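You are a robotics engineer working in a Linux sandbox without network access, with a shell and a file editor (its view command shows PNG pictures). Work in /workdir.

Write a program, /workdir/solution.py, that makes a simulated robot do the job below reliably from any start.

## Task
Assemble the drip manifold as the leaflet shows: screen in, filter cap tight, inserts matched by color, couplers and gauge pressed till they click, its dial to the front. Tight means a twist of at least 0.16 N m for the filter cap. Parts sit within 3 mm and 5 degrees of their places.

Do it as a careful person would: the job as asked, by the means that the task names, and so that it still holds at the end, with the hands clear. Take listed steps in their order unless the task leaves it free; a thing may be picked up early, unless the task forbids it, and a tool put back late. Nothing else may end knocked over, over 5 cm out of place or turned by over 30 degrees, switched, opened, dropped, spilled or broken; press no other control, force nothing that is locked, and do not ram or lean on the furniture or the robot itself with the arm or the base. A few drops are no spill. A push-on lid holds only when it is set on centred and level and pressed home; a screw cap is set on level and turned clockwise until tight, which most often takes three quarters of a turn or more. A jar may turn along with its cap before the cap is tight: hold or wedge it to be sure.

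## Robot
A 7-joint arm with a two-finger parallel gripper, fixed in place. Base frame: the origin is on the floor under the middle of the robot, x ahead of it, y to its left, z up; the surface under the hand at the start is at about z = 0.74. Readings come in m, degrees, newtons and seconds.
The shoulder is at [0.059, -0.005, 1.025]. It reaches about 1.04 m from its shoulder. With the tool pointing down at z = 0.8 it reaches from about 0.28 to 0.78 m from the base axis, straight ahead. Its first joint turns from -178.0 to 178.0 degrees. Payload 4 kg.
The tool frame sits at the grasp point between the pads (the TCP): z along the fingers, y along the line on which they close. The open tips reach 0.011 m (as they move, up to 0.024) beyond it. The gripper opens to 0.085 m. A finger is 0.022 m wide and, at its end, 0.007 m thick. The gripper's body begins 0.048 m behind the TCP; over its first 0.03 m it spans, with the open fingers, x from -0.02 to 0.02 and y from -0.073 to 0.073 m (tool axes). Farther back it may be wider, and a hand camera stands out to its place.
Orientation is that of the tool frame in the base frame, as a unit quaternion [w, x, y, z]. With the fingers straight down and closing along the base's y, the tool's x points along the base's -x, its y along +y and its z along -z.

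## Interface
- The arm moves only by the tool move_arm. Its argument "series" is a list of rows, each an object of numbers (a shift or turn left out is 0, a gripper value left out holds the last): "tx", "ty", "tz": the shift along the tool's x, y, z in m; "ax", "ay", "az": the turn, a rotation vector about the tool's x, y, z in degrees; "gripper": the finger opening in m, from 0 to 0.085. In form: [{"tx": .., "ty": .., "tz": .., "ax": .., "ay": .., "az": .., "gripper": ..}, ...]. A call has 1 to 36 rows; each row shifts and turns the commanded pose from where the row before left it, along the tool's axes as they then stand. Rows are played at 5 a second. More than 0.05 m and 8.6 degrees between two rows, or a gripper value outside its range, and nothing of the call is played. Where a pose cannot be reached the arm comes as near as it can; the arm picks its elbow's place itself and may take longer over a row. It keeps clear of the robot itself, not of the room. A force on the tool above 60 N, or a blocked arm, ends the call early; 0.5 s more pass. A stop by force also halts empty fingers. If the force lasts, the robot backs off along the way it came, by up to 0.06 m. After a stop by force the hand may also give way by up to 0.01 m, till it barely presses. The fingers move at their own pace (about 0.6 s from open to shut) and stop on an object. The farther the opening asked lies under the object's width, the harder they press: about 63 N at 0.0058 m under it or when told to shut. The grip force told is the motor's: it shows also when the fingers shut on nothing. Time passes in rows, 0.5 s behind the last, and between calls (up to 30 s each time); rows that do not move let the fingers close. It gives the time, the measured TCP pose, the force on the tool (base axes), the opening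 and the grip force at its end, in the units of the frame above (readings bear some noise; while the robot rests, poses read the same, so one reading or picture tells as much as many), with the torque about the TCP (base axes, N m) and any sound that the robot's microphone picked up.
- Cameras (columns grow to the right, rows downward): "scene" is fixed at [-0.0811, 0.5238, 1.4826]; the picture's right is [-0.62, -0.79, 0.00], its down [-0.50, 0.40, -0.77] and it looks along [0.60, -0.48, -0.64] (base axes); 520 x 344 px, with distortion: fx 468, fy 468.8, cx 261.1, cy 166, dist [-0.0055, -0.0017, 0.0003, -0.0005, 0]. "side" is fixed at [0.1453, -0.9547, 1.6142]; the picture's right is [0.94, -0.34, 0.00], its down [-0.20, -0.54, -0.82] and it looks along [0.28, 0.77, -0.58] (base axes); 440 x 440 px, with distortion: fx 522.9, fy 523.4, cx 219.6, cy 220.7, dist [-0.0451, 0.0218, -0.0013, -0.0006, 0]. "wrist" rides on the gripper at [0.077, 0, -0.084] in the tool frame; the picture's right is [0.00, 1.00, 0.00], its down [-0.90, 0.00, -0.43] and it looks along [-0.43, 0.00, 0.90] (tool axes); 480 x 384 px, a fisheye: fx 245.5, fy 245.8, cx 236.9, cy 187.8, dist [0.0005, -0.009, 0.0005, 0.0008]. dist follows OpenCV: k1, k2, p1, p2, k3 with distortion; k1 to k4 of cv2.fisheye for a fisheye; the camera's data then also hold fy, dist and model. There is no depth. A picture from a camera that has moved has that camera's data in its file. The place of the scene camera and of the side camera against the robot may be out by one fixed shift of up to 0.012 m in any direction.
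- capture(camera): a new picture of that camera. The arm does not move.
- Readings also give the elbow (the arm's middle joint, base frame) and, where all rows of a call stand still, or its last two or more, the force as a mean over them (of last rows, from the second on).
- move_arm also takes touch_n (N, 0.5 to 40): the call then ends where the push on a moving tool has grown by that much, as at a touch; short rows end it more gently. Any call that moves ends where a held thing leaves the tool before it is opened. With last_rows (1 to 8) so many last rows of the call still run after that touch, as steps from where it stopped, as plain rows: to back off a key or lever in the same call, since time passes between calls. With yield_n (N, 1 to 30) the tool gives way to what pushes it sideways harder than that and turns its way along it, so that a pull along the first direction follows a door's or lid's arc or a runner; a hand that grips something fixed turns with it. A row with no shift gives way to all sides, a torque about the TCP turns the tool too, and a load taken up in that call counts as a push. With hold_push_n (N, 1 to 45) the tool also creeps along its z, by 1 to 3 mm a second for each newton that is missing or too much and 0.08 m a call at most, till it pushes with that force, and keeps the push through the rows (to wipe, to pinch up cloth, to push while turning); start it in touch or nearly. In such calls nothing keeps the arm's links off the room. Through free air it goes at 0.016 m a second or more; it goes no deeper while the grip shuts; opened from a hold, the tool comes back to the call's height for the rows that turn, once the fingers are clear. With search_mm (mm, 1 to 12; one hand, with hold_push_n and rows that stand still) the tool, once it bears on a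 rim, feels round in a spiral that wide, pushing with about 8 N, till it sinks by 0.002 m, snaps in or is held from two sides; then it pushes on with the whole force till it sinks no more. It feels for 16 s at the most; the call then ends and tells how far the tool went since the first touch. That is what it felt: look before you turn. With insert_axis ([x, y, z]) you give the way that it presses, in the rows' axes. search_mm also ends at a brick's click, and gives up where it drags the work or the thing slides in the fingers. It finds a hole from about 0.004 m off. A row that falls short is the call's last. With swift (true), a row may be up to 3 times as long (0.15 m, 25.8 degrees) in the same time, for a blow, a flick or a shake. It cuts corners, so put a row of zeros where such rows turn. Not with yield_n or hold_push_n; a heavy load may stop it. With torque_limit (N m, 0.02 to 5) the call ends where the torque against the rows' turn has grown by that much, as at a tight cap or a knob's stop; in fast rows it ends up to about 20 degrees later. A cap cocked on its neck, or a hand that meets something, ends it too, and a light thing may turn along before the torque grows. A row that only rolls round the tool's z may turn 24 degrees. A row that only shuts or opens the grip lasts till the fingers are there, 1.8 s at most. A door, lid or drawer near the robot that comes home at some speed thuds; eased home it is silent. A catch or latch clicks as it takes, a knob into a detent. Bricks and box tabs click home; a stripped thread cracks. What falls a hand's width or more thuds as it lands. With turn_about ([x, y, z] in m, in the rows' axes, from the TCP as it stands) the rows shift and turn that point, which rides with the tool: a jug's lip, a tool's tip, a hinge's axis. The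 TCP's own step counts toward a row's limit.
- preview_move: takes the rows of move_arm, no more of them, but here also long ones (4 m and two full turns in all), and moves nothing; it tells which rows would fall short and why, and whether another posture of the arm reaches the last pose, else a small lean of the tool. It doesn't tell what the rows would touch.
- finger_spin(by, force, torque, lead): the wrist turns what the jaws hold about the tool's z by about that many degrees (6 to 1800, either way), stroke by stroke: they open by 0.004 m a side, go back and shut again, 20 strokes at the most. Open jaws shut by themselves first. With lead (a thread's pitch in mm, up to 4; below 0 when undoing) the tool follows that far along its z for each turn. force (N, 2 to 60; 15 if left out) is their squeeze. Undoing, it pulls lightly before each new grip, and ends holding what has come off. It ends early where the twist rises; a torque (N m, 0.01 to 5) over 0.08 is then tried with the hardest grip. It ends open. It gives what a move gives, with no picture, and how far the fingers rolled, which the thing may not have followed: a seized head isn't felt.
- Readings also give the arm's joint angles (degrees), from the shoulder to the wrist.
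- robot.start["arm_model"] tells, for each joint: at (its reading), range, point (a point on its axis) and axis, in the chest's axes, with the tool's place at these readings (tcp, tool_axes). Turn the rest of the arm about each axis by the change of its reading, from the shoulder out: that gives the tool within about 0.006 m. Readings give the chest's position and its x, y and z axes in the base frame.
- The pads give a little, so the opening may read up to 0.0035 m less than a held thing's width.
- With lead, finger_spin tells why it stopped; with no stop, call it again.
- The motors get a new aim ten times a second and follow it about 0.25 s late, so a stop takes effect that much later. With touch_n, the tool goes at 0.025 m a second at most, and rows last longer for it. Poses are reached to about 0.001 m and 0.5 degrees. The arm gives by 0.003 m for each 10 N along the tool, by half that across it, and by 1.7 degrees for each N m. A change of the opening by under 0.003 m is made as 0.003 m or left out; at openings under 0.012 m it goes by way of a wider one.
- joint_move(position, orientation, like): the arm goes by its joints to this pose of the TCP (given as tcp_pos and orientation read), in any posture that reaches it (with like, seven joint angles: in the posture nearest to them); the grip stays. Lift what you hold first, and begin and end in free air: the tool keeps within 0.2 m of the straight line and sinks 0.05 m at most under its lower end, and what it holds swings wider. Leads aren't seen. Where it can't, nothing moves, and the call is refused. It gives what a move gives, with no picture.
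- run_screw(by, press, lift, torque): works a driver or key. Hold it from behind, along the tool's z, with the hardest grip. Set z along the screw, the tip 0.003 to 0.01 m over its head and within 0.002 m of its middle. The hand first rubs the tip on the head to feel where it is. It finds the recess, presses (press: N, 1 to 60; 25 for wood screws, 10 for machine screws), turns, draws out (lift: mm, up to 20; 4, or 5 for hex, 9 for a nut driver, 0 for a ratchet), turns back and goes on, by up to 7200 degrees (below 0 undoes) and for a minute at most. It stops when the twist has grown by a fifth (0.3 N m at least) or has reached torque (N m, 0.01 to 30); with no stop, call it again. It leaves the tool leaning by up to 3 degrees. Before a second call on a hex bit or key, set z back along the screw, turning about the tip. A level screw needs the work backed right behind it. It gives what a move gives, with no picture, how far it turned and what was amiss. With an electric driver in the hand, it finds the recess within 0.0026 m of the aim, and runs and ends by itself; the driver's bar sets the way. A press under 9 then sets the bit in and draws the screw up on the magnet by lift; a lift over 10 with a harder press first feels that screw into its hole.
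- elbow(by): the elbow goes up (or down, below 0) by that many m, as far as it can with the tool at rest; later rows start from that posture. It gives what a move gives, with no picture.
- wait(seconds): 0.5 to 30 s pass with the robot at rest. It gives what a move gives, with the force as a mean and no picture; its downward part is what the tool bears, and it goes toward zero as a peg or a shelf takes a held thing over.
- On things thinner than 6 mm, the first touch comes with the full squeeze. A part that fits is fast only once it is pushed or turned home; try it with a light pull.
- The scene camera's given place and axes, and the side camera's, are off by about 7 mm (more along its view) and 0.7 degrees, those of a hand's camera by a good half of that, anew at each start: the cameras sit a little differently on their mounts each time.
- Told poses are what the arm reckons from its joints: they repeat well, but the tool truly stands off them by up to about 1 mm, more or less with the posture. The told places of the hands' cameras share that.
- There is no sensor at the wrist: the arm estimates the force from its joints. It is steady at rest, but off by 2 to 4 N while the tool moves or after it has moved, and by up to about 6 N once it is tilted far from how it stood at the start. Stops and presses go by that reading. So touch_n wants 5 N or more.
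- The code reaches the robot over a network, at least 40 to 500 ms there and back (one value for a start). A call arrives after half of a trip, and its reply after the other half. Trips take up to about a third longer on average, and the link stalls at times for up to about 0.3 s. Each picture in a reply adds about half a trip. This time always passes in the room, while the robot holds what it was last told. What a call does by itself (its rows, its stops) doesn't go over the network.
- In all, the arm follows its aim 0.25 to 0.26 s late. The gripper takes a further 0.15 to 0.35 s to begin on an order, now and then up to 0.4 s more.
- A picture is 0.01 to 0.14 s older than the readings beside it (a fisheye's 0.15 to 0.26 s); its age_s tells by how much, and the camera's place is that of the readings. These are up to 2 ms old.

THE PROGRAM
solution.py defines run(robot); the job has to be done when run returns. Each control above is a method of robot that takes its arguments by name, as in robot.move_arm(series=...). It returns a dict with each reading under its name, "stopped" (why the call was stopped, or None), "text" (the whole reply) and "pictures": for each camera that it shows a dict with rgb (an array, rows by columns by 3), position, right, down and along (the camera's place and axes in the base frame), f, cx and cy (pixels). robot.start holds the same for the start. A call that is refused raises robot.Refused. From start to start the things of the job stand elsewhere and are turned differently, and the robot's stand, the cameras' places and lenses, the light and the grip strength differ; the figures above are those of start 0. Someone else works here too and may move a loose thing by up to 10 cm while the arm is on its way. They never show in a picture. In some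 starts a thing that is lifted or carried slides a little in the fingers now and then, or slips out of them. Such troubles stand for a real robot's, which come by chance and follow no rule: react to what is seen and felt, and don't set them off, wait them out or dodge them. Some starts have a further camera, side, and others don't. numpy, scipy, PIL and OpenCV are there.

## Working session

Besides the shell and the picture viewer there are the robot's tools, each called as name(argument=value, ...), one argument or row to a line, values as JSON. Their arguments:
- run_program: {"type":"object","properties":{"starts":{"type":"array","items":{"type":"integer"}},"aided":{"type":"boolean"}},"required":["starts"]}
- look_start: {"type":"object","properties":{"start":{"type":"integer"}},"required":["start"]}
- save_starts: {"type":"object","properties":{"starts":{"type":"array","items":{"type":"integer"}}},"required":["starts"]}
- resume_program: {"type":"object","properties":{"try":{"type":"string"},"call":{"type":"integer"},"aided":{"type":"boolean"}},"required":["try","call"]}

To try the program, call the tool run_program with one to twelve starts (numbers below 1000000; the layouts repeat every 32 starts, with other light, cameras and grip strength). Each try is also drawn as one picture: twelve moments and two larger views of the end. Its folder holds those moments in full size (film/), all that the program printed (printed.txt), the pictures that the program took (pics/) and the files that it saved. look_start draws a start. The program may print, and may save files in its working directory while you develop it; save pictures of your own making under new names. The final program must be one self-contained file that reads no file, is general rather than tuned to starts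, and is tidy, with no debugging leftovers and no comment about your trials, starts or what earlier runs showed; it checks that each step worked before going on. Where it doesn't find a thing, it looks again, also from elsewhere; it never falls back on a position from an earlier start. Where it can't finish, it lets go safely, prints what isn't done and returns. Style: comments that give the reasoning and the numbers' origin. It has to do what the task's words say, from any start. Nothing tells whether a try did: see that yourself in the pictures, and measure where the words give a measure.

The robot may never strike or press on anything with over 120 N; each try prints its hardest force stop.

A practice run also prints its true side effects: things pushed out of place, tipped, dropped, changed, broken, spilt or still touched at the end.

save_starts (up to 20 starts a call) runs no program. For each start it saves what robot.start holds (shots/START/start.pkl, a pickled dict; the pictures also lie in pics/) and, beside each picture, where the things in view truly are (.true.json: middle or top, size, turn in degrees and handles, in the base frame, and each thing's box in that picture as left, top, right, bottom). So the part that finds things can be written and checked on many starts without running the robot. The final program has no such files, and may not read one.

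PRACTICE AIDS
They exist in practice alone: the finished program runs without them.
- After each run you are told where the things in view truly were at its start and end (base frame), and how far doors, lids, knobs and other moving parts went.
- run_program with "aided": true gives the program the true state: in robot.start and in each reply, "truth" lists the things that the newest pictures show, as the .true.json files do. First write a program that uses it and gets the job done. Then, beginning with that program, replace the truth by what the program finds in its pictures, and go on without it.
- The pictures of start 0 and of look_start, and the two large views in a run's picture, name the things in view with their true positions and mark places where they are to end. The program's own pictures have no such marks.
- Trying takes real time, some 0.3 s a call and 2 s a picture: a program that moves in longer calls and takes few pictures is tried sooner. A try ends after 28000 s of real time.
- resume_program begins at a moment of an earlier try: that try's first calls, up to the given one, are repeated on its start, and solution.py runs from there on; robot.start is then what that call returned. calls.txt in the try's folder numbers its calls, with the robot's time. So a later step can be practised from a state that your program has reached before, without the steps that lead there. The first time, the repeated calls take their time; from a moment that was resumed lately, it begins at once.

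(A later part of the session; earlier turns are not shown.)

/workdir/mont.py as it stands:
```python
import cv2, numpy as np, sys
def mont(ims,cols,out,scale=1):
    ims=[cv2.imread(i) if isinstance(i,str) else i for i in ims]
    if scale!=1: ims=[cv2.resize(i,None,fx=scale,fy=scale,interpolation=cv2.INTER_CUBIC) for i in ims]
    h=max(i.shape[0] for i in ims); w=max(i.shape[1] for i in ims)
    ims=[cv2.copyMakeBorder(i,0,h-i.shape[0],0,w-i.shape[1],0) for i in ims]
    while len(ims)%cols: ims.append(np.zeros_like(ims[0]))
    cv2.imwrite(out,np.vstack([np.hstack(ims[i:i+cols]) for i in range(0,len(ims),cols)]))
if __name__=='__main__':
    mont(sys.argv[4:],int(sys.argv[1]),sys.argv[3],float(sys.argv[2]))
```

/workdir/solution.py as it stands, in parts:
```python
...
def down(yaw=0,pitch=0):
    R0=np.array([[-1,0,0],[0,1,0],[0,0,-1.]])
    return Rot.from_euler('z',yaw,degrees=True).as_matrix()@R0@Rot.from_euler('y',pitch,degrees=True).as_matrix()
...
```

View /workdir/view/a.png

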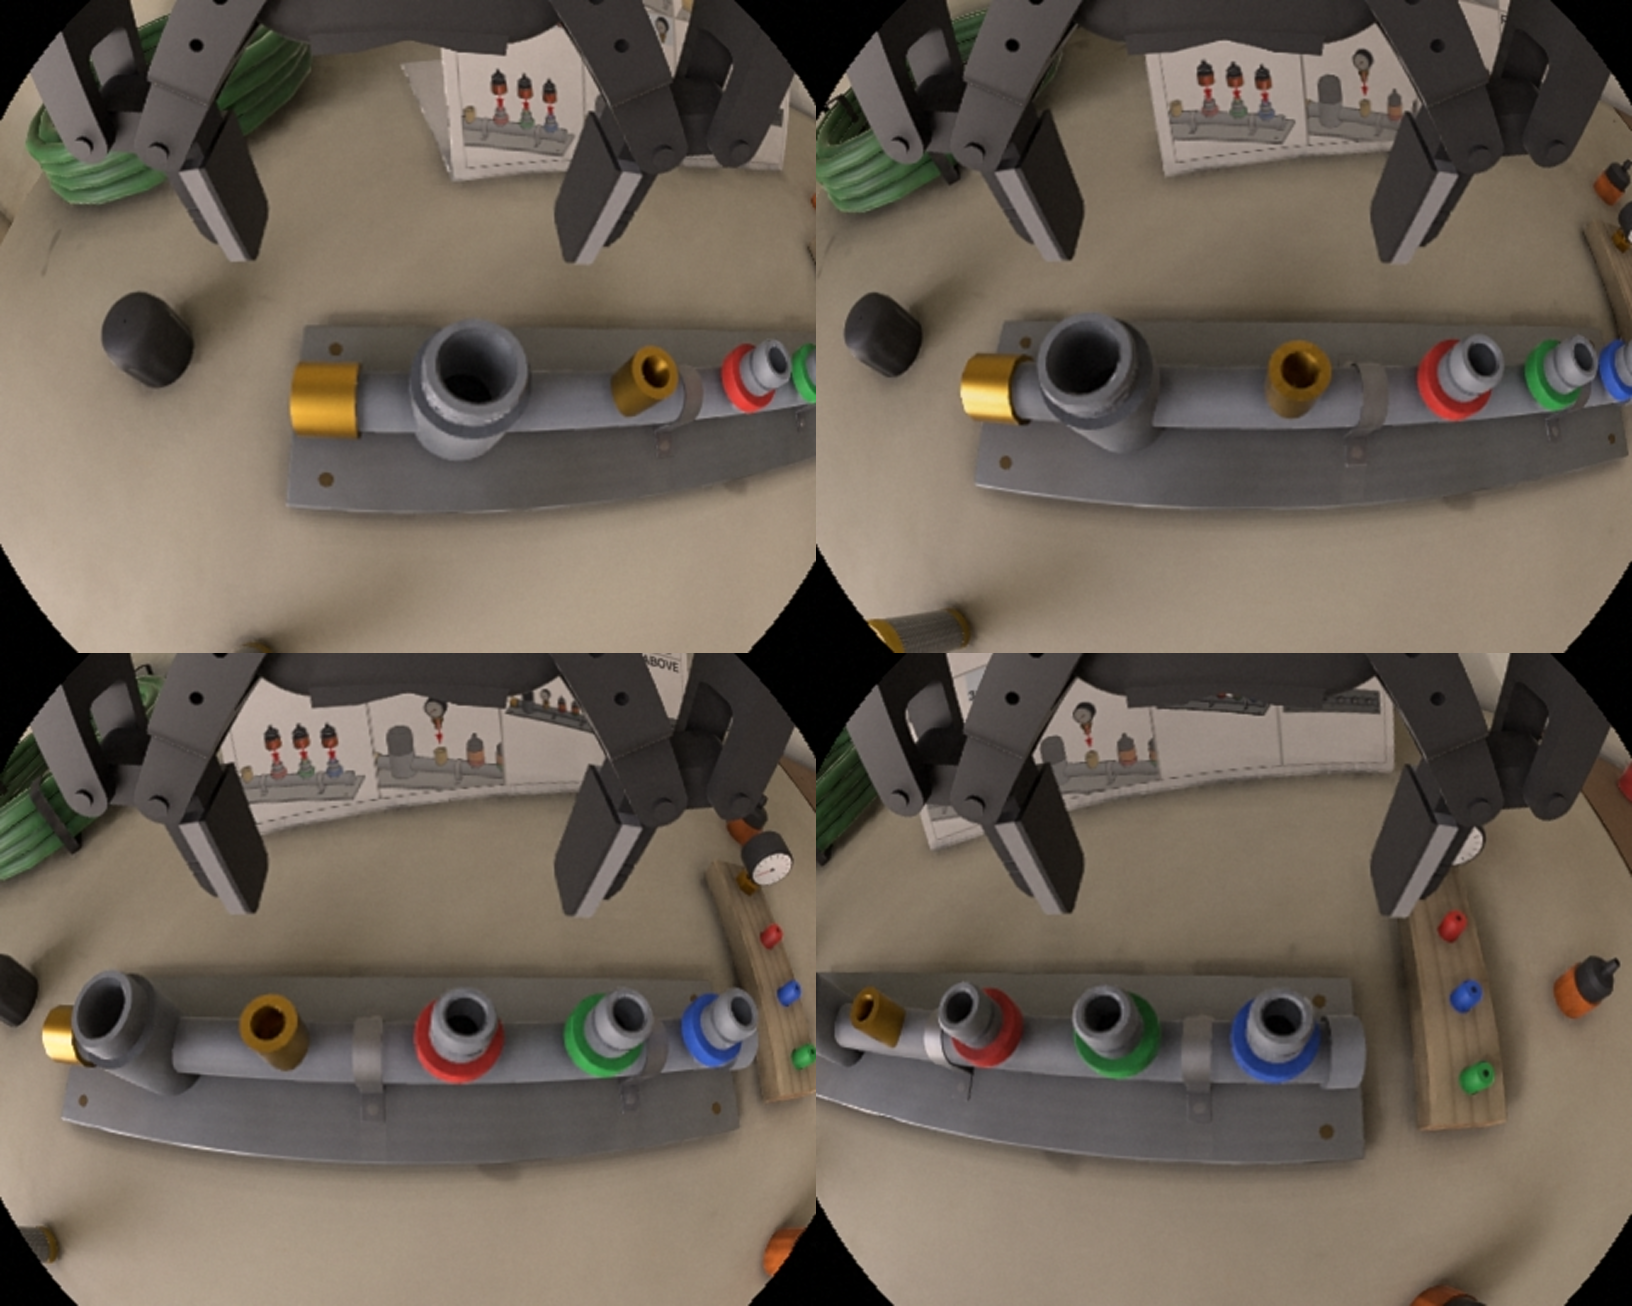

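View /workdir/view/b.png

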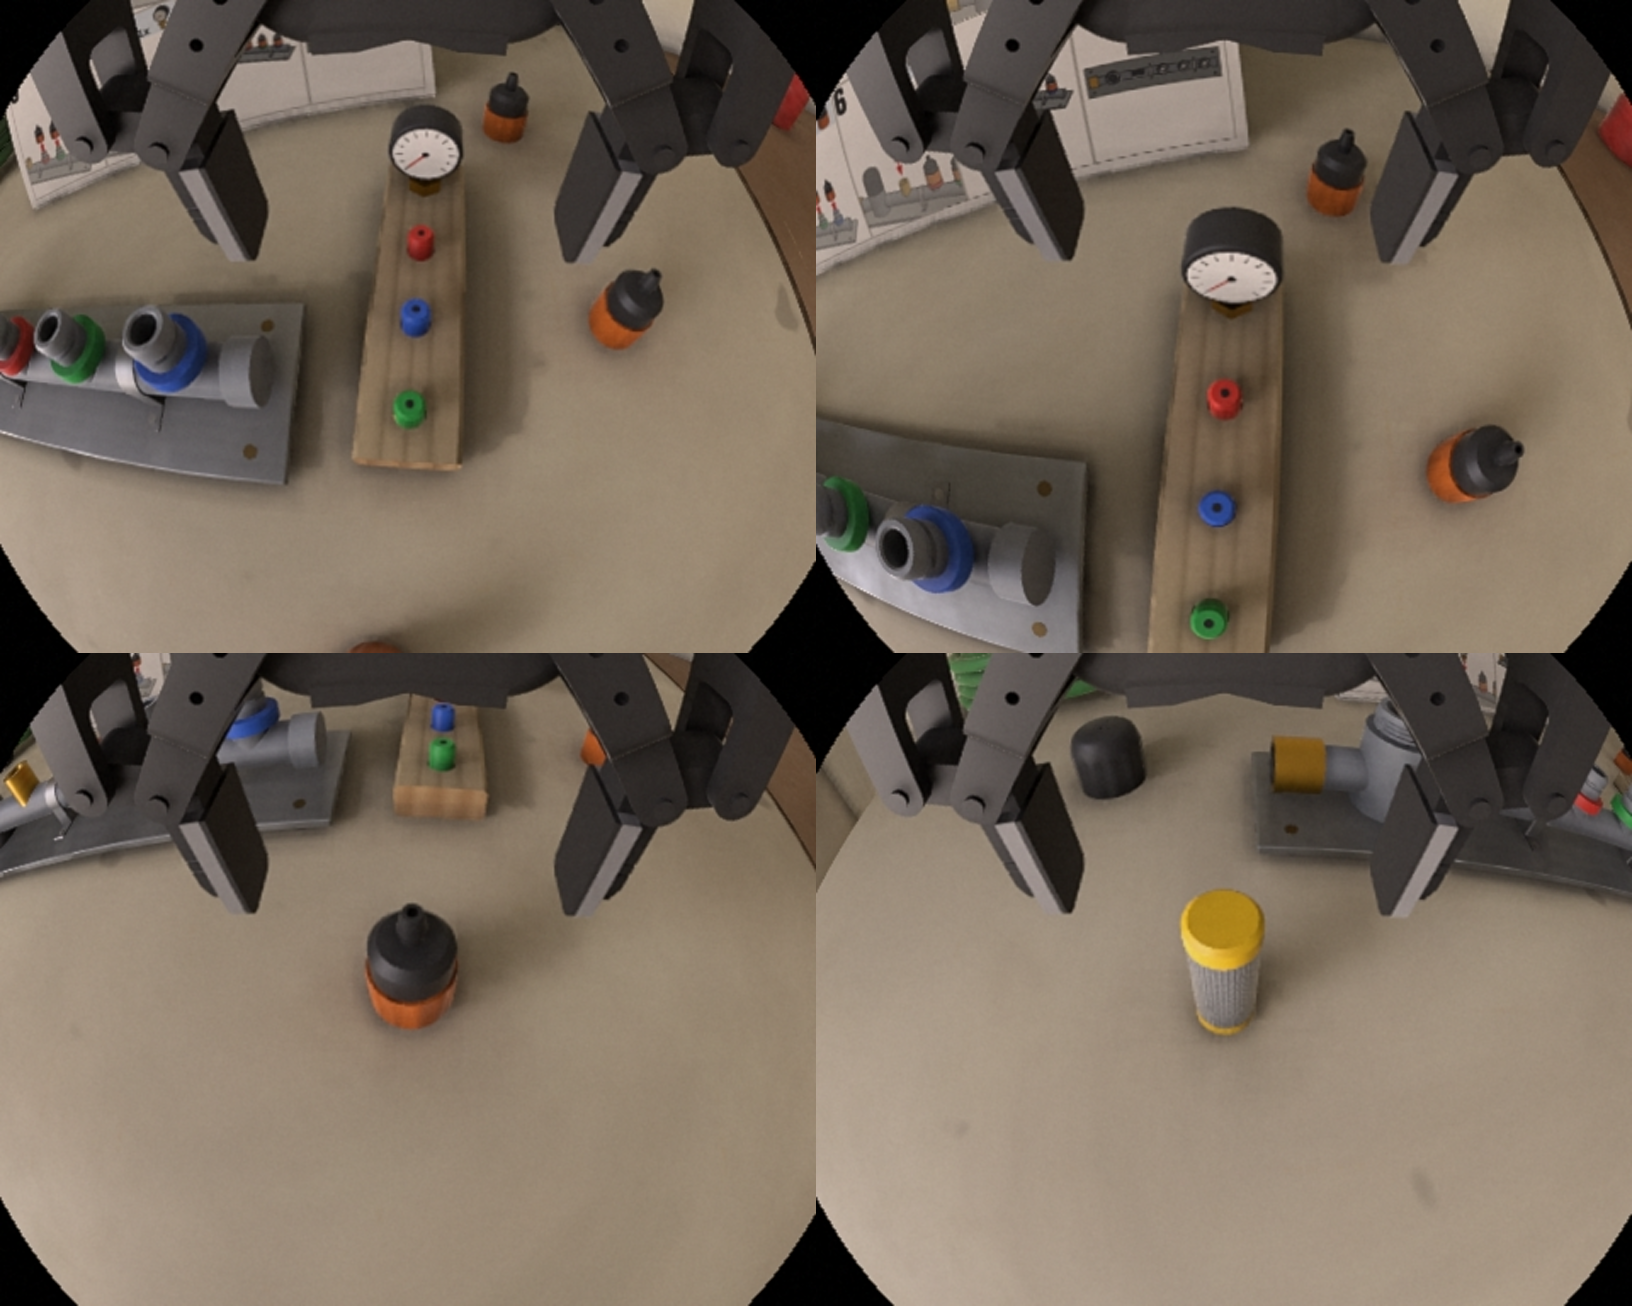

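```bash
cd /workdir; python3 - <<'E'
import pickle, numpy as np
from scipy.spatial.transform import Rotation as Rot
np.set_printoptions(precision=4,suppress=True,linewidth=150)
def qR(q): return Rot.from_quat([q[1],q[2],q[3],q[0]]).as_matrix()
L=[]
for s in range(20):
    st=pickle.load(open(f'shots/{s}/start.pkl','rb'))
    w=st['pictures']['wrist']
    R=qR(st['orientation']); p=np.array(st['tcp_pos'])
    C=np.c_[w['right'],w['down'],w['along']]
    m=st['arm_model']
    R2=np.array(st['chest axes']).T@np.array(m['tool_axes']).T
    L.append(np.r_[R2.T@(w['position']-p),(R2.T@C)[:,2],(R2.T@C)[:,0]])
    print(s,L[-1],w['cx'],w['cy'],w['dist'],st['pictures']['scene']['position'])
print(np.mean(L,0),np.std(L,0))
E
cat runs/004_start0/pics/013_wrist.json
```

```text
0 [ 0.0775 -0.0004 -0.0843 -0.4309 -0.0004  0.9024  0.0002  1.      0.0005] 236.9 187.8 [ 0.0005 -0.009   0.0005  0.0008] [-0.0811  0.5238  1.4826]
1 [ 0.0773 -0.0004 -0.0843 -0.4297 -0.      0.903   0.0012  1.      0.0006] 236.9 187.8 [ 0.0005 -0.009   0.0005  0.0008] [0.3947 0.7412 1.5336]
2 [ 0.0771 -0.0006 -0.0842 -0.4294  0.0002  0.9031  0.0002  1.     -0.0001] 236.9 187.8 [ 0.0005 -0.009   0.0005  0.0008] [0.2748 0.8235 1.4419]
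3 [ 0.077  -0.0004 -0.0844 -0.4304  0.0004  0.9026  0.0008  1.      0.0001] 236.9 187.8 [ 0.0005 -0.009   0.0005  0.0008] [ 0.3667 -0.3985  1.5335]
4 [ 0.0765  0.0005 -0.0846 -0.4306 -0.0004  0.9026 -0.0004  1.      0.0002] 236.9 187.8 [ 0.0005 -0.009   0.0005  0.0008] [ 0.304  -0.6368  1.3826]
5 [ 0.0763 -0.0002 -0.0846 -0.4306 -0.0002  0.9025  0.0004  1.      0.0005] 236.9 187.8 [ 0.0005 -0.009   0.0005  0.0008] [-0.0095 -0.8388  1.5177]
6 [ 0.0773 -0.0001 -0.0844 -0.4314  0.0004  0.9023  0.      1.     -0.0003] 236.9 187.8 [ 0.0005 -0.009   0.0005  0.0008] [-0.3272 -0.708   1.4101]
7 [ 0.0766  0.0003 -0.0844 -0.4304  0.0006  0.9027 -0.0004  1.     -0.0008] 236.9 187.8 [ 0.0005 -0.009   0.0005  0.0008] [0.4208 0.7361 1.5842]
8 [ 0.0766  0.0003 -0.0847 -0.4302  0.0015  0.9028  0.0012  1.     -0.0011] 236.9 187.8 [ 0.0005 -0.009   0.0005  0.0008] [0.2773 0.6232 1.6469]
9 [ 0.0768 -0.0006 -0.0842 -0.4308 -0.0008  0.9024 -0.0008  1.      0.0005] 236.9 187.8 [ 0.0005 -0.009   0.0005  0.0008] [0.0607 0.6455 1.4029]
10 [ 0.0771  0.0007 -0.0846 -0.4307 -0.0002  0.9024  0.      1.      0.0002] 236.9 187.8 [ 0.0005 -0.009   0.0005  0.0008] [0.256  0.6522 1.5506]
11 [ 0.0767 -0.0001 -0.0844 -0.4314  0.0002  0.9022  0.0006  1.      0.0001] 236.9 187.8 [ 0.0005 -0.009   0.0005  0.0008] [0.0678 0.9716 1.7427]
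12 [ 0.077   0.0008 -0.0841 -0.4289 -0.0002  0.9034 -0.0012  1.     -0.0004] 236.9 187.8 [ 0.0005 -0.009   0.0005  0.0008] [0.1827 0.5758 1.6496]
13 [ 0.0768  0.0004 -0.0845 -0.4311 -0.0014  0.9023 -0.0008  1.      0.0012] 236.9 187.8 [ 0.0005 -0.009   0.0005  0.0008] [ 0.2183 -0.5184  1.4781]
14 [ 0.0773  0.0001 -0.0842 -0.4308  0.0023  0.9025  0.0006  1.     -0.0022] 236.9 187.8 [ 0.0005 -0.009   0.0005  0.0008] [0.3768 0.7526 1.551 ]
15 [ 0.0766  0.0004 -0.0845 -0.4304 -0.0011  0.9026  0.      1.      0.0013] 236.9 187.8 [ 0.0005 -0.009   0.0005  0.0008] [ 0.3389 -0.4383  1.5555]
16 [ 0.0774  0.0001 -0.0842 -0.4304 -0.0002  0.9027 -0.0008  1.     -0.0002] 236.9 187.8 [ 0.0005 -0.009   0.0005  0.0008] [0.1909 0.5914 1.5613]
17 [ 0.0763 -0.     -0.0846 -0.4302 -0.0013  0.9028 -0.0016  1.      0.0007] 236.9 187.8 [ 0.0005 -0.009   0.0005  0.0008] [0.1394 0.7742 1.5282]
18 [ 0.0771 -0.0005 -0.0843 -0.4309 -0.0008  0.9024 -0.0004  1.      0.0007] 236.9 187.8 [ 0.0005 -0.009   0.0005  0.0008] [0.1947 0.6309 1.6088]
19 [ 0.0764  0.0002 -0.0845 -0.4297 -0.0004  0.903  -0.0009  1.      0.    ] 236.9 187.8 [ 0.0005 -0.009   0.0005  0.0008] [ 0.3798 -0.6282  1.4414]
[ 0.0769  0.     -0.0844 -0.4304 -0.0001  0.9026 -0.0001  1.      0.0001] [0.0003 0.0004 0.0002 0.0006 0.0009 0.0003 0.0008 0.     0.0008]
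{"position": [0.4826, 0.2381, 0.9608], "right": [-0.0019, 1.0, 0.0014], "down": [0.9008, 0.0012, 0.4344], "along": [0.4344, 0.0021, -0.9008], "f": 245.5, "cx": 236.9, "cy": 187.8, "fy": 245.8, "dist": [0.0005, -0.009, 0.0005, 0.0008], "model": "fisheye", "age_s": 0.252}
```

```bash
cd /workdir; python3 - <<'E'
import cv2,numpy as np
from mont import mont
a=cv2.imread('shots/4/pics/000_scene.png')[0:170,110:290]
b=cv2.imread('shots/13/pics/000_scene.png')[0:170,160:340]
c=cv2.imread('shots/0/pics/000_side.png')[60:230,140:320]
mont([a,b,c],3,'view/a.png',3)
E
```

```text
(no output)
```

View /workdir/view/a.png

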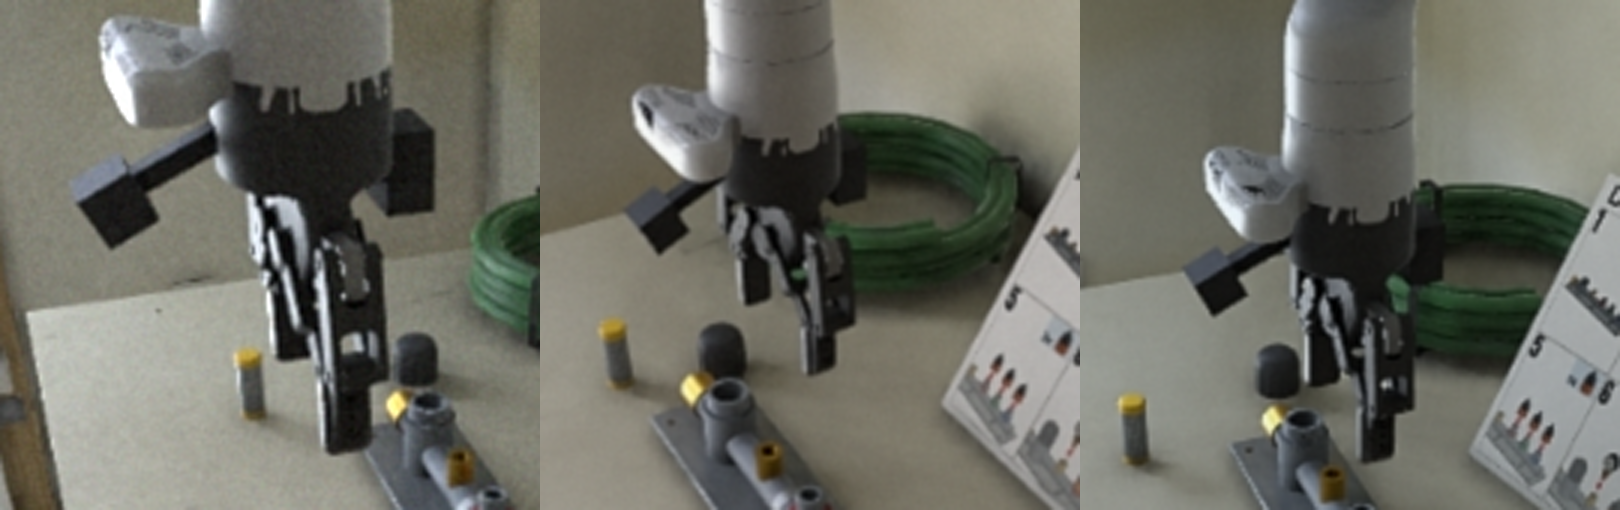

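```bash
cd /workdir; mkdir -p src exp; cat > src/a_arm.py <<'E'
import math

import cv2
import numpy as np
from scipy.optimize import least_squares
from scipy.spatial.transform import Rotation

UP = np.array([0.0, 0.0, 1.0])


def turn(axis, degrees):
    return cv2.Rodrigues(np.asarray(axis, float) * math.radians(degrees))[0]


def rotvec(R):
    return Rotation.from_matrix(R).as_rotvec()


def unit(v):
    return np.asarray(v, float) / np.linalg.norm(v)


def heading(degrees):
    return np.array([math.cos(math.radians(degrees)), math.sin(math.radians(degrees)), 0.0])


def bearing(v):
    return math.degrees(math.atan2(v[1], v[0]))


def wrap(degrees):
    return (degrees + 180.0) % 360.0 - 180.0


def hand(side, lean=0.0):
    """Tool axes with the jaws closing level and the camera on the bearing `side`.

    With a positive lean the wrist swings over to that bearing, so the camera comes down."""
    x = heading(side)
    return np.column_stack([x, np.cross(-UP, x), -UP]) @ turn([0, 1, 0], -lean)


class Kinematics:
    """The arm as robot.start["arm_model"] describes it."""

    def __init__(self, start):
        model = start["arm_model"]
        chest, axes = np.array(start["chest position"]), np.array(start["chest axes"]).T
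        self.at = np.array(model["at"])
        self.range = np.array(model["range"])
        self.points = chest + np.array(model["point"]) @ axes.T
        self.axes = np.array([unit(axes @ a) for a in model["axis"]])
        self.tcp = chest + axes @ model["tcp"]
        self.tool = axes @ np.array(model["tool_axes"]).T
        self.shoulder = np.array([*self.points[0, :2], self.points[1, 2]])

    def forward(self, q):
        """Tool position and axes, and each joint's point and axis."""
        R, t, points, axes = np.eye(3), np.zeros(3), [], []
        for point, axis, angle in zip(self.points, self.axes, q - self.at):
            points.append(R @ point + t)
            axes.append(R @ axis)
            step = turn(axis, angle)
            R, t = R @ step, t + R @ (point - step @ point)
        return R @ self.tcp + t, R @ self.tool, np.array(points), np.array(axes)

    def solve(self, p, R, seed=None):
        """Joint angles for a pose with the elbow straight up (third joint at 0), or None."""
        if seed is None:
            wrist = p - 0.31 * R[:, 2] - self.shoulder
            seed = [bearing(wrist), 35.0, 0.0, 85.0, 0.0, 60.0, 0.0]
            seed[6] = wrap(bearing(R[:, 0]) - seed[0])
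        q, free = np.array(seed, float), [0, 1, 3, 4, 5, 6]
        for _ in range(40):
            here, axes_here, points, axes = self.forward(q)
            error = np.r_[p - here, 0.3 * rotvec(R @ axes_here.T)]
            if np.linalg.norm(error) < 1e-4:
                return wrap(q)
            J = np.vstack([np.cross(axes, here - points).T, 0.3 * axes.T])[:, free]
            step = np.degrees(np.linalg.solve(J.T @ J + 1e-4 * np.eye(6), J.T @ error))
            q[free] += step * min(1.0, 25.0 / np.abs(step).max())
        return None

    def slack(self, q):
        """Degrees left to the nearest joint limit."""
        return -1.0 if q is None else np.minimum(q - self.range[:, 0], self.range[:, 1] - q).min()
E
cat > exp/base.py <<'E'

import pickle
np.set_printoptions(precision=4,suppress=True,linewidth=170)
def qR(q): return Rotation.from_quat([q[1],q[2],q[3],q[0]]).as_matrix()
class A:
    def __init__(s,robot):
        s.r=robot; s.last=robot.start; s.log=[]; s.k=Kinematics(robot.start); s.truth=robot.start.get('truth')
    def pose(s): return np.array(s.last['tcp_pos']),qR(s.last['orientation'])
    def show(s,tag,p=None,R=None):
        p1,R1=s.pose(); L=s.last
        e='' if p is None else 'err %s %s'%(np.round((p1-p)*1000,1),np.round(np.degrees(rotvec(R@R1.T)),2))
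        extra=[l for l in L['text'].split('\n') if l.split(':')[0] not in ('clock','tcp_pos','orientation','contact_force','ft_torque','opening','gripper_force','joint angles','elbow','chest position','chest axes',"joints allow a turn about the tool's z of")]
        print(tag,L['clock'],p1,e,'F',L['contact_force'],'o',L['opening'],L['gripper_force'],'q',np.round(L['joint angles']).astype(int),extra)
    def jm(s,p,R):
        p=np.array(p,float); q=s.k.solve(p,R)
        if s.k.slack(q)<3: print('no ik',p,q); return False
        x=Rotation.from_matrix(R).as_quat()
        s.last=s.r.joint_move(position=[float(v) for v in p],orientation=[float(x[3]),float(x[0]),float(x[1]),float(x[2])],like=[float(v) for v in q])
        s.show('jm',p,R); return True
    def go(s,p,R=None,grip=None,step=0.03,still=0,tag='go',**kw):
        p0,R0=s.pose(); p=np.array(p,float)
        if R is None: R=R0
        rv=rotvec(R0.T@R)
        n=max(1,math.ceil(np.linalg.norm(p-p0)/step),math.ceil(np.degrees(np.linalg.norm(rv))/7))
        rows=[];Rc=R0
        for i in range(n):
            t=Rc.T@(p-p0)/n; a=np.degrees(rv/n)
            row=dict(tx=t[0],ty=t[1],tz=t[2],ax=a[0],ay=a[1],az=a[2])
            if grip is not None: row['gripper']=grip
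            rows.append({k:float(v) for k,v in row.items()}); Rc=Rc@Rotation.from_rotvec(rv/n).as_matrix()
        rows+=[{'tx':0.0}]*still
        s.last=s.r.move_arm(series=rows,**kw); s.show(tag,p,R)
    def grip(s,w):
        s.last=s.r.move_arm(series=[{'gripper':w},{'tx':0.0}]); s.show('grip')
    def cap(s,tag,cam='wrist'):
        r=s.r.capture(camera=cam); s.truth=r.get('truth')
        s.log.append(dict(tag=tag,pic=r['pictures'][cam],cam=cam,last={k:v for k,v in s.last.items() if k!='pictures'},truth=r.get('truth'))); return r
    def save(s): pickle.dump(s.log,open('log.pkl','wb'))
    def find(s,name): return [t for t in s.truth if name in t['name']]
E
cat > exp/calib.py <<'E'
def run(robot):
    a=A(robot)
    a.jm([0.55,0.1,1.02],hand(140)); a.cap('over')
    m=a.find('manifold')[0]; c=np.array(m['centre']); print(m)
    # fingers against the plain table
    a.jm([c[0]-0.14,c[1]+0.0,0.86],hand(90))
    for w in (0.085,0.06,0.04,0.02,0.0):
        a.grip(w); a.cap('fing')
    a.grip(0.085)
    a.jm([c[0]-0.14,c[1]+0.0,0.92],hand(90))
    for dy,side,lean,z in [(0.13,90,0,0.89),(0.13,-90,0,0.89),(0.13,0,0,0.89),(0.13,140,0,0.89),(0.13,90,20,0.89),(0.13,90,-25,0.89),
                           (0.03,90,0,0.88),(0.03,-90,0,0.88),(0.03,0,0,0.88),(0.03,140,0,0.88),(0.03,-120,25,0.89),(0.03,-90,-25,0.88),
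                           (-0.09,90,0,0.88),(-0.09,-90,0,0.88),(-0.09,0,0,0.88),(-0.09,140,0,0.88),(-0.09,140,30,0.89),(-0.09,-140,30,0.89),(-0.09,-90,-25,0.88),
                           (0,90,0,1.0),(0,-90,0,1.0),(0,0,0,1.0),(0,140,0,1.0)]:
        if a.jm([c[0],c[1]+dy,z],hand(side,lean)): a.cap('man')
    a.save()
E
cat > build.sh <<'E'
#!/bin/bash
cd /workdir
if [ -n "$1" ]; then cat src/a_arm.py exp/base.py exp/$1.py > solution.py; fi
E
chmod +x build.sh; ./build.sh calib
python3 - <<'E'
import sys; sys.path.insert(0,'/workdir/src')
from a_arm import *
import pickle
st=pickle.load(open('/workdir/shots/0/start.pkl','rb'))
k=Kinematics(st)
print(hand(180).round(2), hand(180,30).round(2))
for side,lean in [(90,0),(-90,0),(140,0),(0,0),(90,30),(90,-50),(180,30),(0,-50),(0,30)]:
    q=k.solve(np.array([0.55,0.1,0.8]),hand(side,lean)); print(side,lean,None if q is None else q.round(1))
E
```

```text
[[-1.  0.  0.]
 [ 0.  1.  0.]
 [ 0.  0. -1.]] [[-0.87  0.    0.5 ]
 [ 0.    1.   -0.  ]
 [-0.5   0.   -0.87]]
90 0 [11.4 42.2  0.  94.  -0.  43.8 78.6]
-90 0 [  11.4   42.2    0.    94.    -0.    43.8 -101.4]
140 0 [ 11.4  42.2   0.   94.   -0.   43.8 128.6]
0 0 [ 11.4  42.2   0.   94.   -0.   43.8 -11.4]
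90 30 [27.3 51.3  0.  83.2 29.7 63.7 45. ]
90 -50 [-15.8  54.9   0.   93.6 -55.2  63.9 145.9]
180 30 [ 16.5  36.    0.  124.9 140.1  12.8  24.8]
0 -50 [ 21.4  47.1   0.  139.4 160.3  56.1 177.1]
0 30 [ 8.7 63.1  0.  55.  -4.3 91.7 -7.7]
```

run_program(
  starts=[0],
  aided=true,
)

```text
start 0: the program ran to its end; ended at 207 s after 61 calls; force stops 0; side effects: none; picture: runs/005_start0/film.png
truly, at the start (base frame, m): filter screen middle [0.4, 0.317, 0.775], turned -75.0 degrees; red flow insert middle [0.617, -0.184, 0.761], turned -93.0 degrees; green flow insert middle [0.525, -0.179, 0.761], turned -93.0 degrees; blue flow insert middle [0.571, -0.182, 0.761], turned -93.0 degrees; filter cap middle [0.574, 0.398, 0.762], turned -109.0 degrees; pressure gauge middle [0.669, -0.187, 0.781], turned -93.0 degrees; hose coupler middle [0.395, -0.164, 0.768], turned -59.0 degrees; hose coupler middle [0.583, -0.303, 0.768], turned -82.0 degrees; hose coupler middle [0.762, -0.253, 0.768], turned -58.0 degrees; parts holder middle [0.597, -0.183, 0.751], turned -93.0 degrees
truly, at the end (base frame, m): filter screen middle [0.4, 0.317, 0.775], turned -75.0 degrees; red flow insert middle [0.617, -0.184, 0.761], turned -93.0 degrees; green flow insert middle [0.525, -0.179, 0.761], turned -93.0 degrees; blue flow insert middle [0.571, -0.182, 0.761], turned -93.0 degrees; filter cap middle [0.574, 0.398, 0.762], turned -109.0 degrees; pressure gauge middle [0.669, -0.187, 0.781], turned -93.0 degrees; hose coupler middle [0.395, -0.164, 0.768], turned -59.0 degrees; hose coupler middle [0.583, -0.303, 0.768], turned -82.0 degrees; hose coupler middle [0.762, -0.253, 0.768], turned -58.0 degrees; drip manifold middle [0.54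, 0.09, 0.779], turned -90.0 degrees; leaflet middle [0.853, 0.028, 0.873], turned -77.0 degrees; parts holder middle [0.597, -0.183, 0.751], turned -93.0 degrees
4 0.8899] err [ 0.2 -0.6 -0.1] [-0.07  0.1  -0.06] F [0.1, -2.4, -1.5] o 0.0853 0.0 q [ 10  35   0  94 -32  51 100] []
jm 71.7 [0.5403 0.1196 0.8803] err [ 0.3 -0.4  0.3] [-0.24  0.08 -0.16] F [1.2, -0.9, -2.1] o 0.0853 0.1 q [14 34  0 91  0 54 77] []
jm 82.2 [0.5402 0.1196 0.8799] err [ 0.2 -0.4 -0.1] [-0.16  0.16 -0.32] F [0.1, -1.7, -3.1] o 0.0853 0.1 q [  15   34    2   91   -1   54 -103] []
jm 88.1 [0.54   0.1197 0.8803] err [ 0.  -0.3  0.3] [ 0.11 -0.11 -0.11] F [1.1, -1.7, -0.9] o 0.0853 0.1 q [ 14  35   0  91   0  55 -14] []
jm 96.6 [0.5397 0.1203 0.8798] err [-0.3  0.3 -0.2] [0.04 0.11 0.13] F [0.1, -1.6, -2.3] o 0.0853 0.0 q [ 13  34  -2  91   1  54 125] []
jm 108.9 [0.5399 0.1198 0.8901] err [-0.1 -0.2  0.1] [ 0.07 -0.26 -0.16] F [-0.6, -0.4, -0.7] o 0.0853 0.0 q [  2  28   1 108 -38  37 -91] []
jm 113.5 [0.54   0.1195 0.8796] err [ 0.  -0.5 -0.4] [-0.01  0.14 -0.11] F [2.1, -0.3, -2.0] o 0.0853 0.0 q [  28   42    1   82   23   69 -128] []
jm 125.9 [ 0.5402 -0.0001  0.8796] err [ 0.2 -0.1 -0.4] [-0.08  0.24  0.16] F [0.6, -0.2, -4.1] o 0.0853 0.1 q [-2 33 -2 94  2 53 89] []
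jm 136.3 [0.5406 0.     0.8797] err [ 0.6  0.  -0.3] [-0.08  0.24 -0.16] F [0.4, -1.6, -3.3] o 0.0853 0.0 q [  1  33   2  94  -1  53 -89] []
jm 142.2 [0.54   0.     0.8801] err [0.  0.  0.1] [ 0.11 -0.11 -0.23] F [-0.3, -0.2, -1.8] o 0.0853 0.0 q [ 0 33 -1 94  1 53  0] []
jm 150.7 [0.5399 0.0002 0.8801] err [-0.1  0.2  0.1] [0.08 0.22 0.24] F [0.7, 0.8, -1.9] o 0.0853 0.0 q [ -2  33  -2  94   2  53 138] []
jm 155.1 [0.5399 0.0002 0.8899] err [-0.1  0.2 -0.1] [-0.03 -0.26 -0.01] F [0.4, -0.7, -3.4] o 0.0853 0.0 q [ 15  25   0 116  52  31  81] []
jm 164.6 [ 0.5402 -0.0004  0.8898] err [ 0.2 -0.4 -0.2] [-0.14  0.06 -0.23] F [0.6, 0.4, -3.4] o 0.0853 0.1 q [-15  26   1 116 -53  32 -79] []
jm 170.1 [0.54   0.0001 0.8797] err [ 0.   0.1 -0.3] [ 0.07 -0.18  0.29] F [1.5, -1.3, -1.6] o 0.0853 0.0 q [  16   37    2   92   26   60 -120] []
jm 181.5 [0.5401 0.0903 1.0002] err [0.1 0.3 0.2] [0.24 0.08 0.16] F [-0.7, -0.5, -1.1] o 0.0853 0.0 q [10 26 -1 80  1 73 79] []
jm 192.0 [0.5397 0.0902 0.9998] err [-0.3  0.2 -0.2] [-0.    0.16 -0.16] F [0.9, -0.9, -0.8] o 0.0853 0.1 q [  11   26    1   81    0   73 -100] []
jm 197.9 [0.5399 0.09   1.    ] err [-0.1  0.   0. ] [0.11 0.   0.  ] F [0.5, -2.2, -1.5] o 0.0853 0.1 q [ 10  26  -1  80   1  73 -11] []
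jm 206.5 [0.5399 0.0895 1.0003] err [-0.1 -0.5  0.3] [-0.07  0.15  0.24] F [0.3, 0.1, -3.5] o 0.0853 0.1 q [ 10  26   0  81   0  73 129] []
```

```bash
cd /workdir; cat > src/b_cam.py <<'E'


# The hand camera's told place in the tool frame (columns: right, down, along).
MOUNT_AT = np.array([0.0769, 0.0, -0.0844])
MOUNT_AXES = np.column_stack([[0.0, 1.0, 0.0], unit([-0.9026, 0.0, -0.4304]), unit([-0.4304, 0.0, 0.9026])])


class View:
    """One picture and its camera. `mount` (shift, rotation vector) corrects a hand camera's told place."""

    def __init__(self, picture, mount=None):
        self.picture = picture
        self.rgb = picture["rgb"].astype(np.float32)
        self.f = np.array([picture["f"], picture.get("fy", picture["f"])])
        self.centre = np.array([picture["cx"], picture["cy"]])
        self.dist = np.array(picture.get("dist", np.zeros(5)), float)
        self.fisheye = picture.get("model") == "fisheye"
        told = np.column_stack([picture["right"], picture["down"], picture["along"]])
        self.axes = Rotation.from_matrix(told).as_matrix()
        self.eye = np.array(picture["position"], float)
        self.tool = self.axes @ MOUNT_AXES.T
        self.tcp = self.eye - self.tool @ MOUNT_AT
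        if mount is not None:
            self.remount(mount)

    def remount(self, mount):
        self.eye = self.tcp + self.tool @ (MOUNT_AT + mount[:3])
        self.axes = self.tool @ cv2.Rodrigues(np.array(mount[3:], float))[0] @ MOUNT_AXES

    def project(self, points):
        c = (np.asarray(points, float) - self.eye) @ self.axes
        k = self.dist
        if self.fisheye:
            across = np.maximum(np.hypot(c[..., 0], c[..., 1]), 1e-9)
            t = np.arctan2(across, c[..., 2])
            s = np.minimum(t * t, 2.5)
            xy = c[..., :2] * (t * (1 + s * (k[0] + s * (k[1] + s * (k[2] + s * k[3])))) / across)[..., None]
        else:
            depth = np.maximum(c[..., 2], 1e-3)
            x, y = c[..., 0] / depth, c[..., 1] / depth
            s = np.minimum(x * x + y * y, 1.5)
            gain = 1 + s * (k[0] + s * (k[1] + s * k[4]))
            xy = np.stack([x * gain + 2 * k[2] * x * y + k[3] * (s + 2 * x * x),
                           y * gain + 2 * k[3] * x * y + k[2] * (s + 2 * y * y)], -1)
        return xy * self.f + self.centre

    def rays(self, pixels):
        xy = (np.asarray(pixels, float) - self.centre) / self.f
        seen = np.maximum(np.linalg.norm(xy, axis=-1), 1e-9)
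        k, t = self.dist, seen
        for _ in range(6):
            s = t * t
            higher = k[2] + s * k[3] if self.fisheye else k[4]
            t = seen / (1 + s * (k[0] + s * (k[1] + s * higher)))
        t = t if self.fisheye else np.arctan(t)
        c = np.concatenate([xy * (np.sin(t) / seen)[..., None], np.cos(t)[..., None]], -1)
        return c @ self.axes.T

    def on_level(self, pixels, z):
        """Where the rays through these pixels meet the level plane at height z."""
        d = self.rays(pixels)
        return self.eye + d * ((z - self.eye[2]) / np.minimum(d[..., 2], -1e-3))[..., None]
E
cat > dev.py <<'E'
import glob,pickle,sys,time
exec(''.join(open(f).read() for f in sorted(glob.glob('/workdir/src/*.py'))))
from mont import mont
np.set_printoptions(precision=4,suppress=True,linewidth=170)
def load(run): return pickle.load(open(glob.glob(f'/workdir/runs/{run}*/log.pkl')[0],'rb'))
def bgr(v): return np.ascontiguousarray(v.rgb[...,::-1].astype(np.uint8))
E
cat > ba.py <<'E'
from dev import *
def fingermask(shape):
    m=np.full(shape,255,np.uint8)
    cv2.fillPoly(m,[np.array([[0,260],[60,260],[115,215],[168,215],[168,330],[305,330],[305,215],[360,215],[420,260],[480,260],[480,384],[0,384]])],0)
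    yy,xx=np.mgrid[:shape[0],:shape[1]]; m[np.hypot(xx-237,yy-188)>255]=0
    return m
def ba(views,intr=False,verbose=True):
    sift=cv2.SIFT_create(contrastThreshold=0.015)
    F=[]
    for v in views:
        g=cv2.cvtColor(bgr(v),cv2.COLOR_BGR2GRAY)
        g2=cv2.resize(g,None,fx=2,fy=2,interpolation=cv2.INTER_CUBIC)
        k,d=sift.detectAndCompute(g2,cv2.resize(fingermask(g.shape),None,fx=2,fy=2,interpolation=0))
        F.append(((np.array([p.pt for p in k])-0.25+0.5)/2-0.5,d))
    M=[]
    bf=cv2.BFMatcher()
    def epi(va,vb,pa,pb):
        ra,rb=va.rays(pa),vb.rays(pb); b=unit(vb.eye-va.eye)
        na=np.cross(b,ra); nb=np.cross(b,rb)
        return 245*np.einsum('ij,ij->i',na,rb)/np.sqrt((na**2).sum(1)+(nb**2).sum(1))
    for i in range(len(views)):
        for j in range(i):
            mm=[m for m,n in bf.knnMatch(F[i][1],F[j][1],k=2) if m.distance<0.7*n.distance]
            if len(mm)<4: continue
            pa=F[i][0][[m.queryIdx for m in mm]]; pb=F[j][0][[m.trainIdx for m in mm]]
            ok=np.abs(epi(views[i],views[j],pa,pb))<12
            if ok.sum()>3: M.append((i,j,pa[ok],pb[ok]))
    f0=views[0].f.copy(); c0=views[0].centre.copy(); d0=views[0].dist.copy()
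    def res(x):
        for v in views:
            v.remount(x[:6])
            if intr: v.f=f0+x[6]*100; v.centre=c0+x[7:9]*100; v.dist=d0+[x[9],0,0,0]
        return np.concatenate([epi(views[i],views[j],a,b) for i,j,a,b in M])
    x=np.zeros(10 if intr else 6)
    for sc in (3,1,0.4):
        r=least_squares(res,x,loss='cauchy',f_scale=sc,x_scale=0.001); x=r.x
    e=res(x)
    if verbose: print(len(e),np.median(np.abs(e)),x[:3]*1000,np.degrees(x[3:6]),x[6:]*100)
    return x
if __name__=='__main__':
    L=load(sys.argv[1])
    V=[View(l['pic']) for l in L if l['tag'] in('man','over')]
    ba(V); ba(V[::2]); ba(V[1::2]); ba(V,True)
E
python3 ba.py 005
```

```text
8198 0.2811438565032694 [-3.2059 -0.8262  5.449 ] [ 0.1214 -0.1458 -0.522 ] []
1979 0.2814499618399344 [-3.2695 -0.7358  4.9886] [ 0.1267 -0.1244 -0.5194] []
1705 0.2445669873599481 [-3.4459 -0.5104  5.1857] [ 0.158  -0.1316 -0.5189] []
8220 0.2776111922658032 [-2.9453 -0.7736  5.7584] [ 0.1542 -0.0534 -0.5146] [ 0.0378 -0.1094 -0.6364 -0.1012]
```

```bash
cd /workdir; cat > rect.py <<'E'
from dev import *
L=load('005'); mount=np.r_[np.array([-3.2,-0.8,5.4])/1000,np.radians([0.1214,-0.1458,-0.522])]
V=[View(l['pic'],mount) for l in L if l['tag'] in('man',)]
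def pinhole(v,target,half,n=400,up=UP):
    # virtual upright camera looking at target; half = half size in m at the target
    d=unit(target-v.eye); r=unit(np.cross(d,up)); u=np.cross(r,d)
    g=np.linspace(-half,half,n); X,Y=np.meshgrid(g,-g)
    P=target+X[...,None]*r+Y[...,None]*u
    uv=v.project(P).astype(np.float32)
    return cv2.remap(bgr(v),uv[...,0],uv[...,1],cv2.INTER_CUBIC)
def level(v,z,x0,x1,y0,y1,res=0.0003):
    ys=np.arange(y1,y0,-res); xs=np.arange(x1,x0,-res)
    Y,X=np.meshgrid(ys,xs); uv=v.project(np.stack([X,Y,np.full_like(X,z)],-1)).astype(np.float32)
    return cv2.remap(bgr(v),uv[...,0],uv[...,1],cv2.INTER_CUBIC)
if __name__=='__main__':
    ims=[pinhole(V[i],np.array([0.54,y,0.795]),0.04) for i,y in [(0,0.22),(4,0.22),(5,0.22),(7,0.22),(6,0.15),(10,0.15),(10,0.07),(11,0.07),(16,0.0),(17,0.0),(18,0.0),(14,0.0)]]
    mont(ims,4,'view/a.png')
E
python3 rect.py
```

```text
(no output)
```

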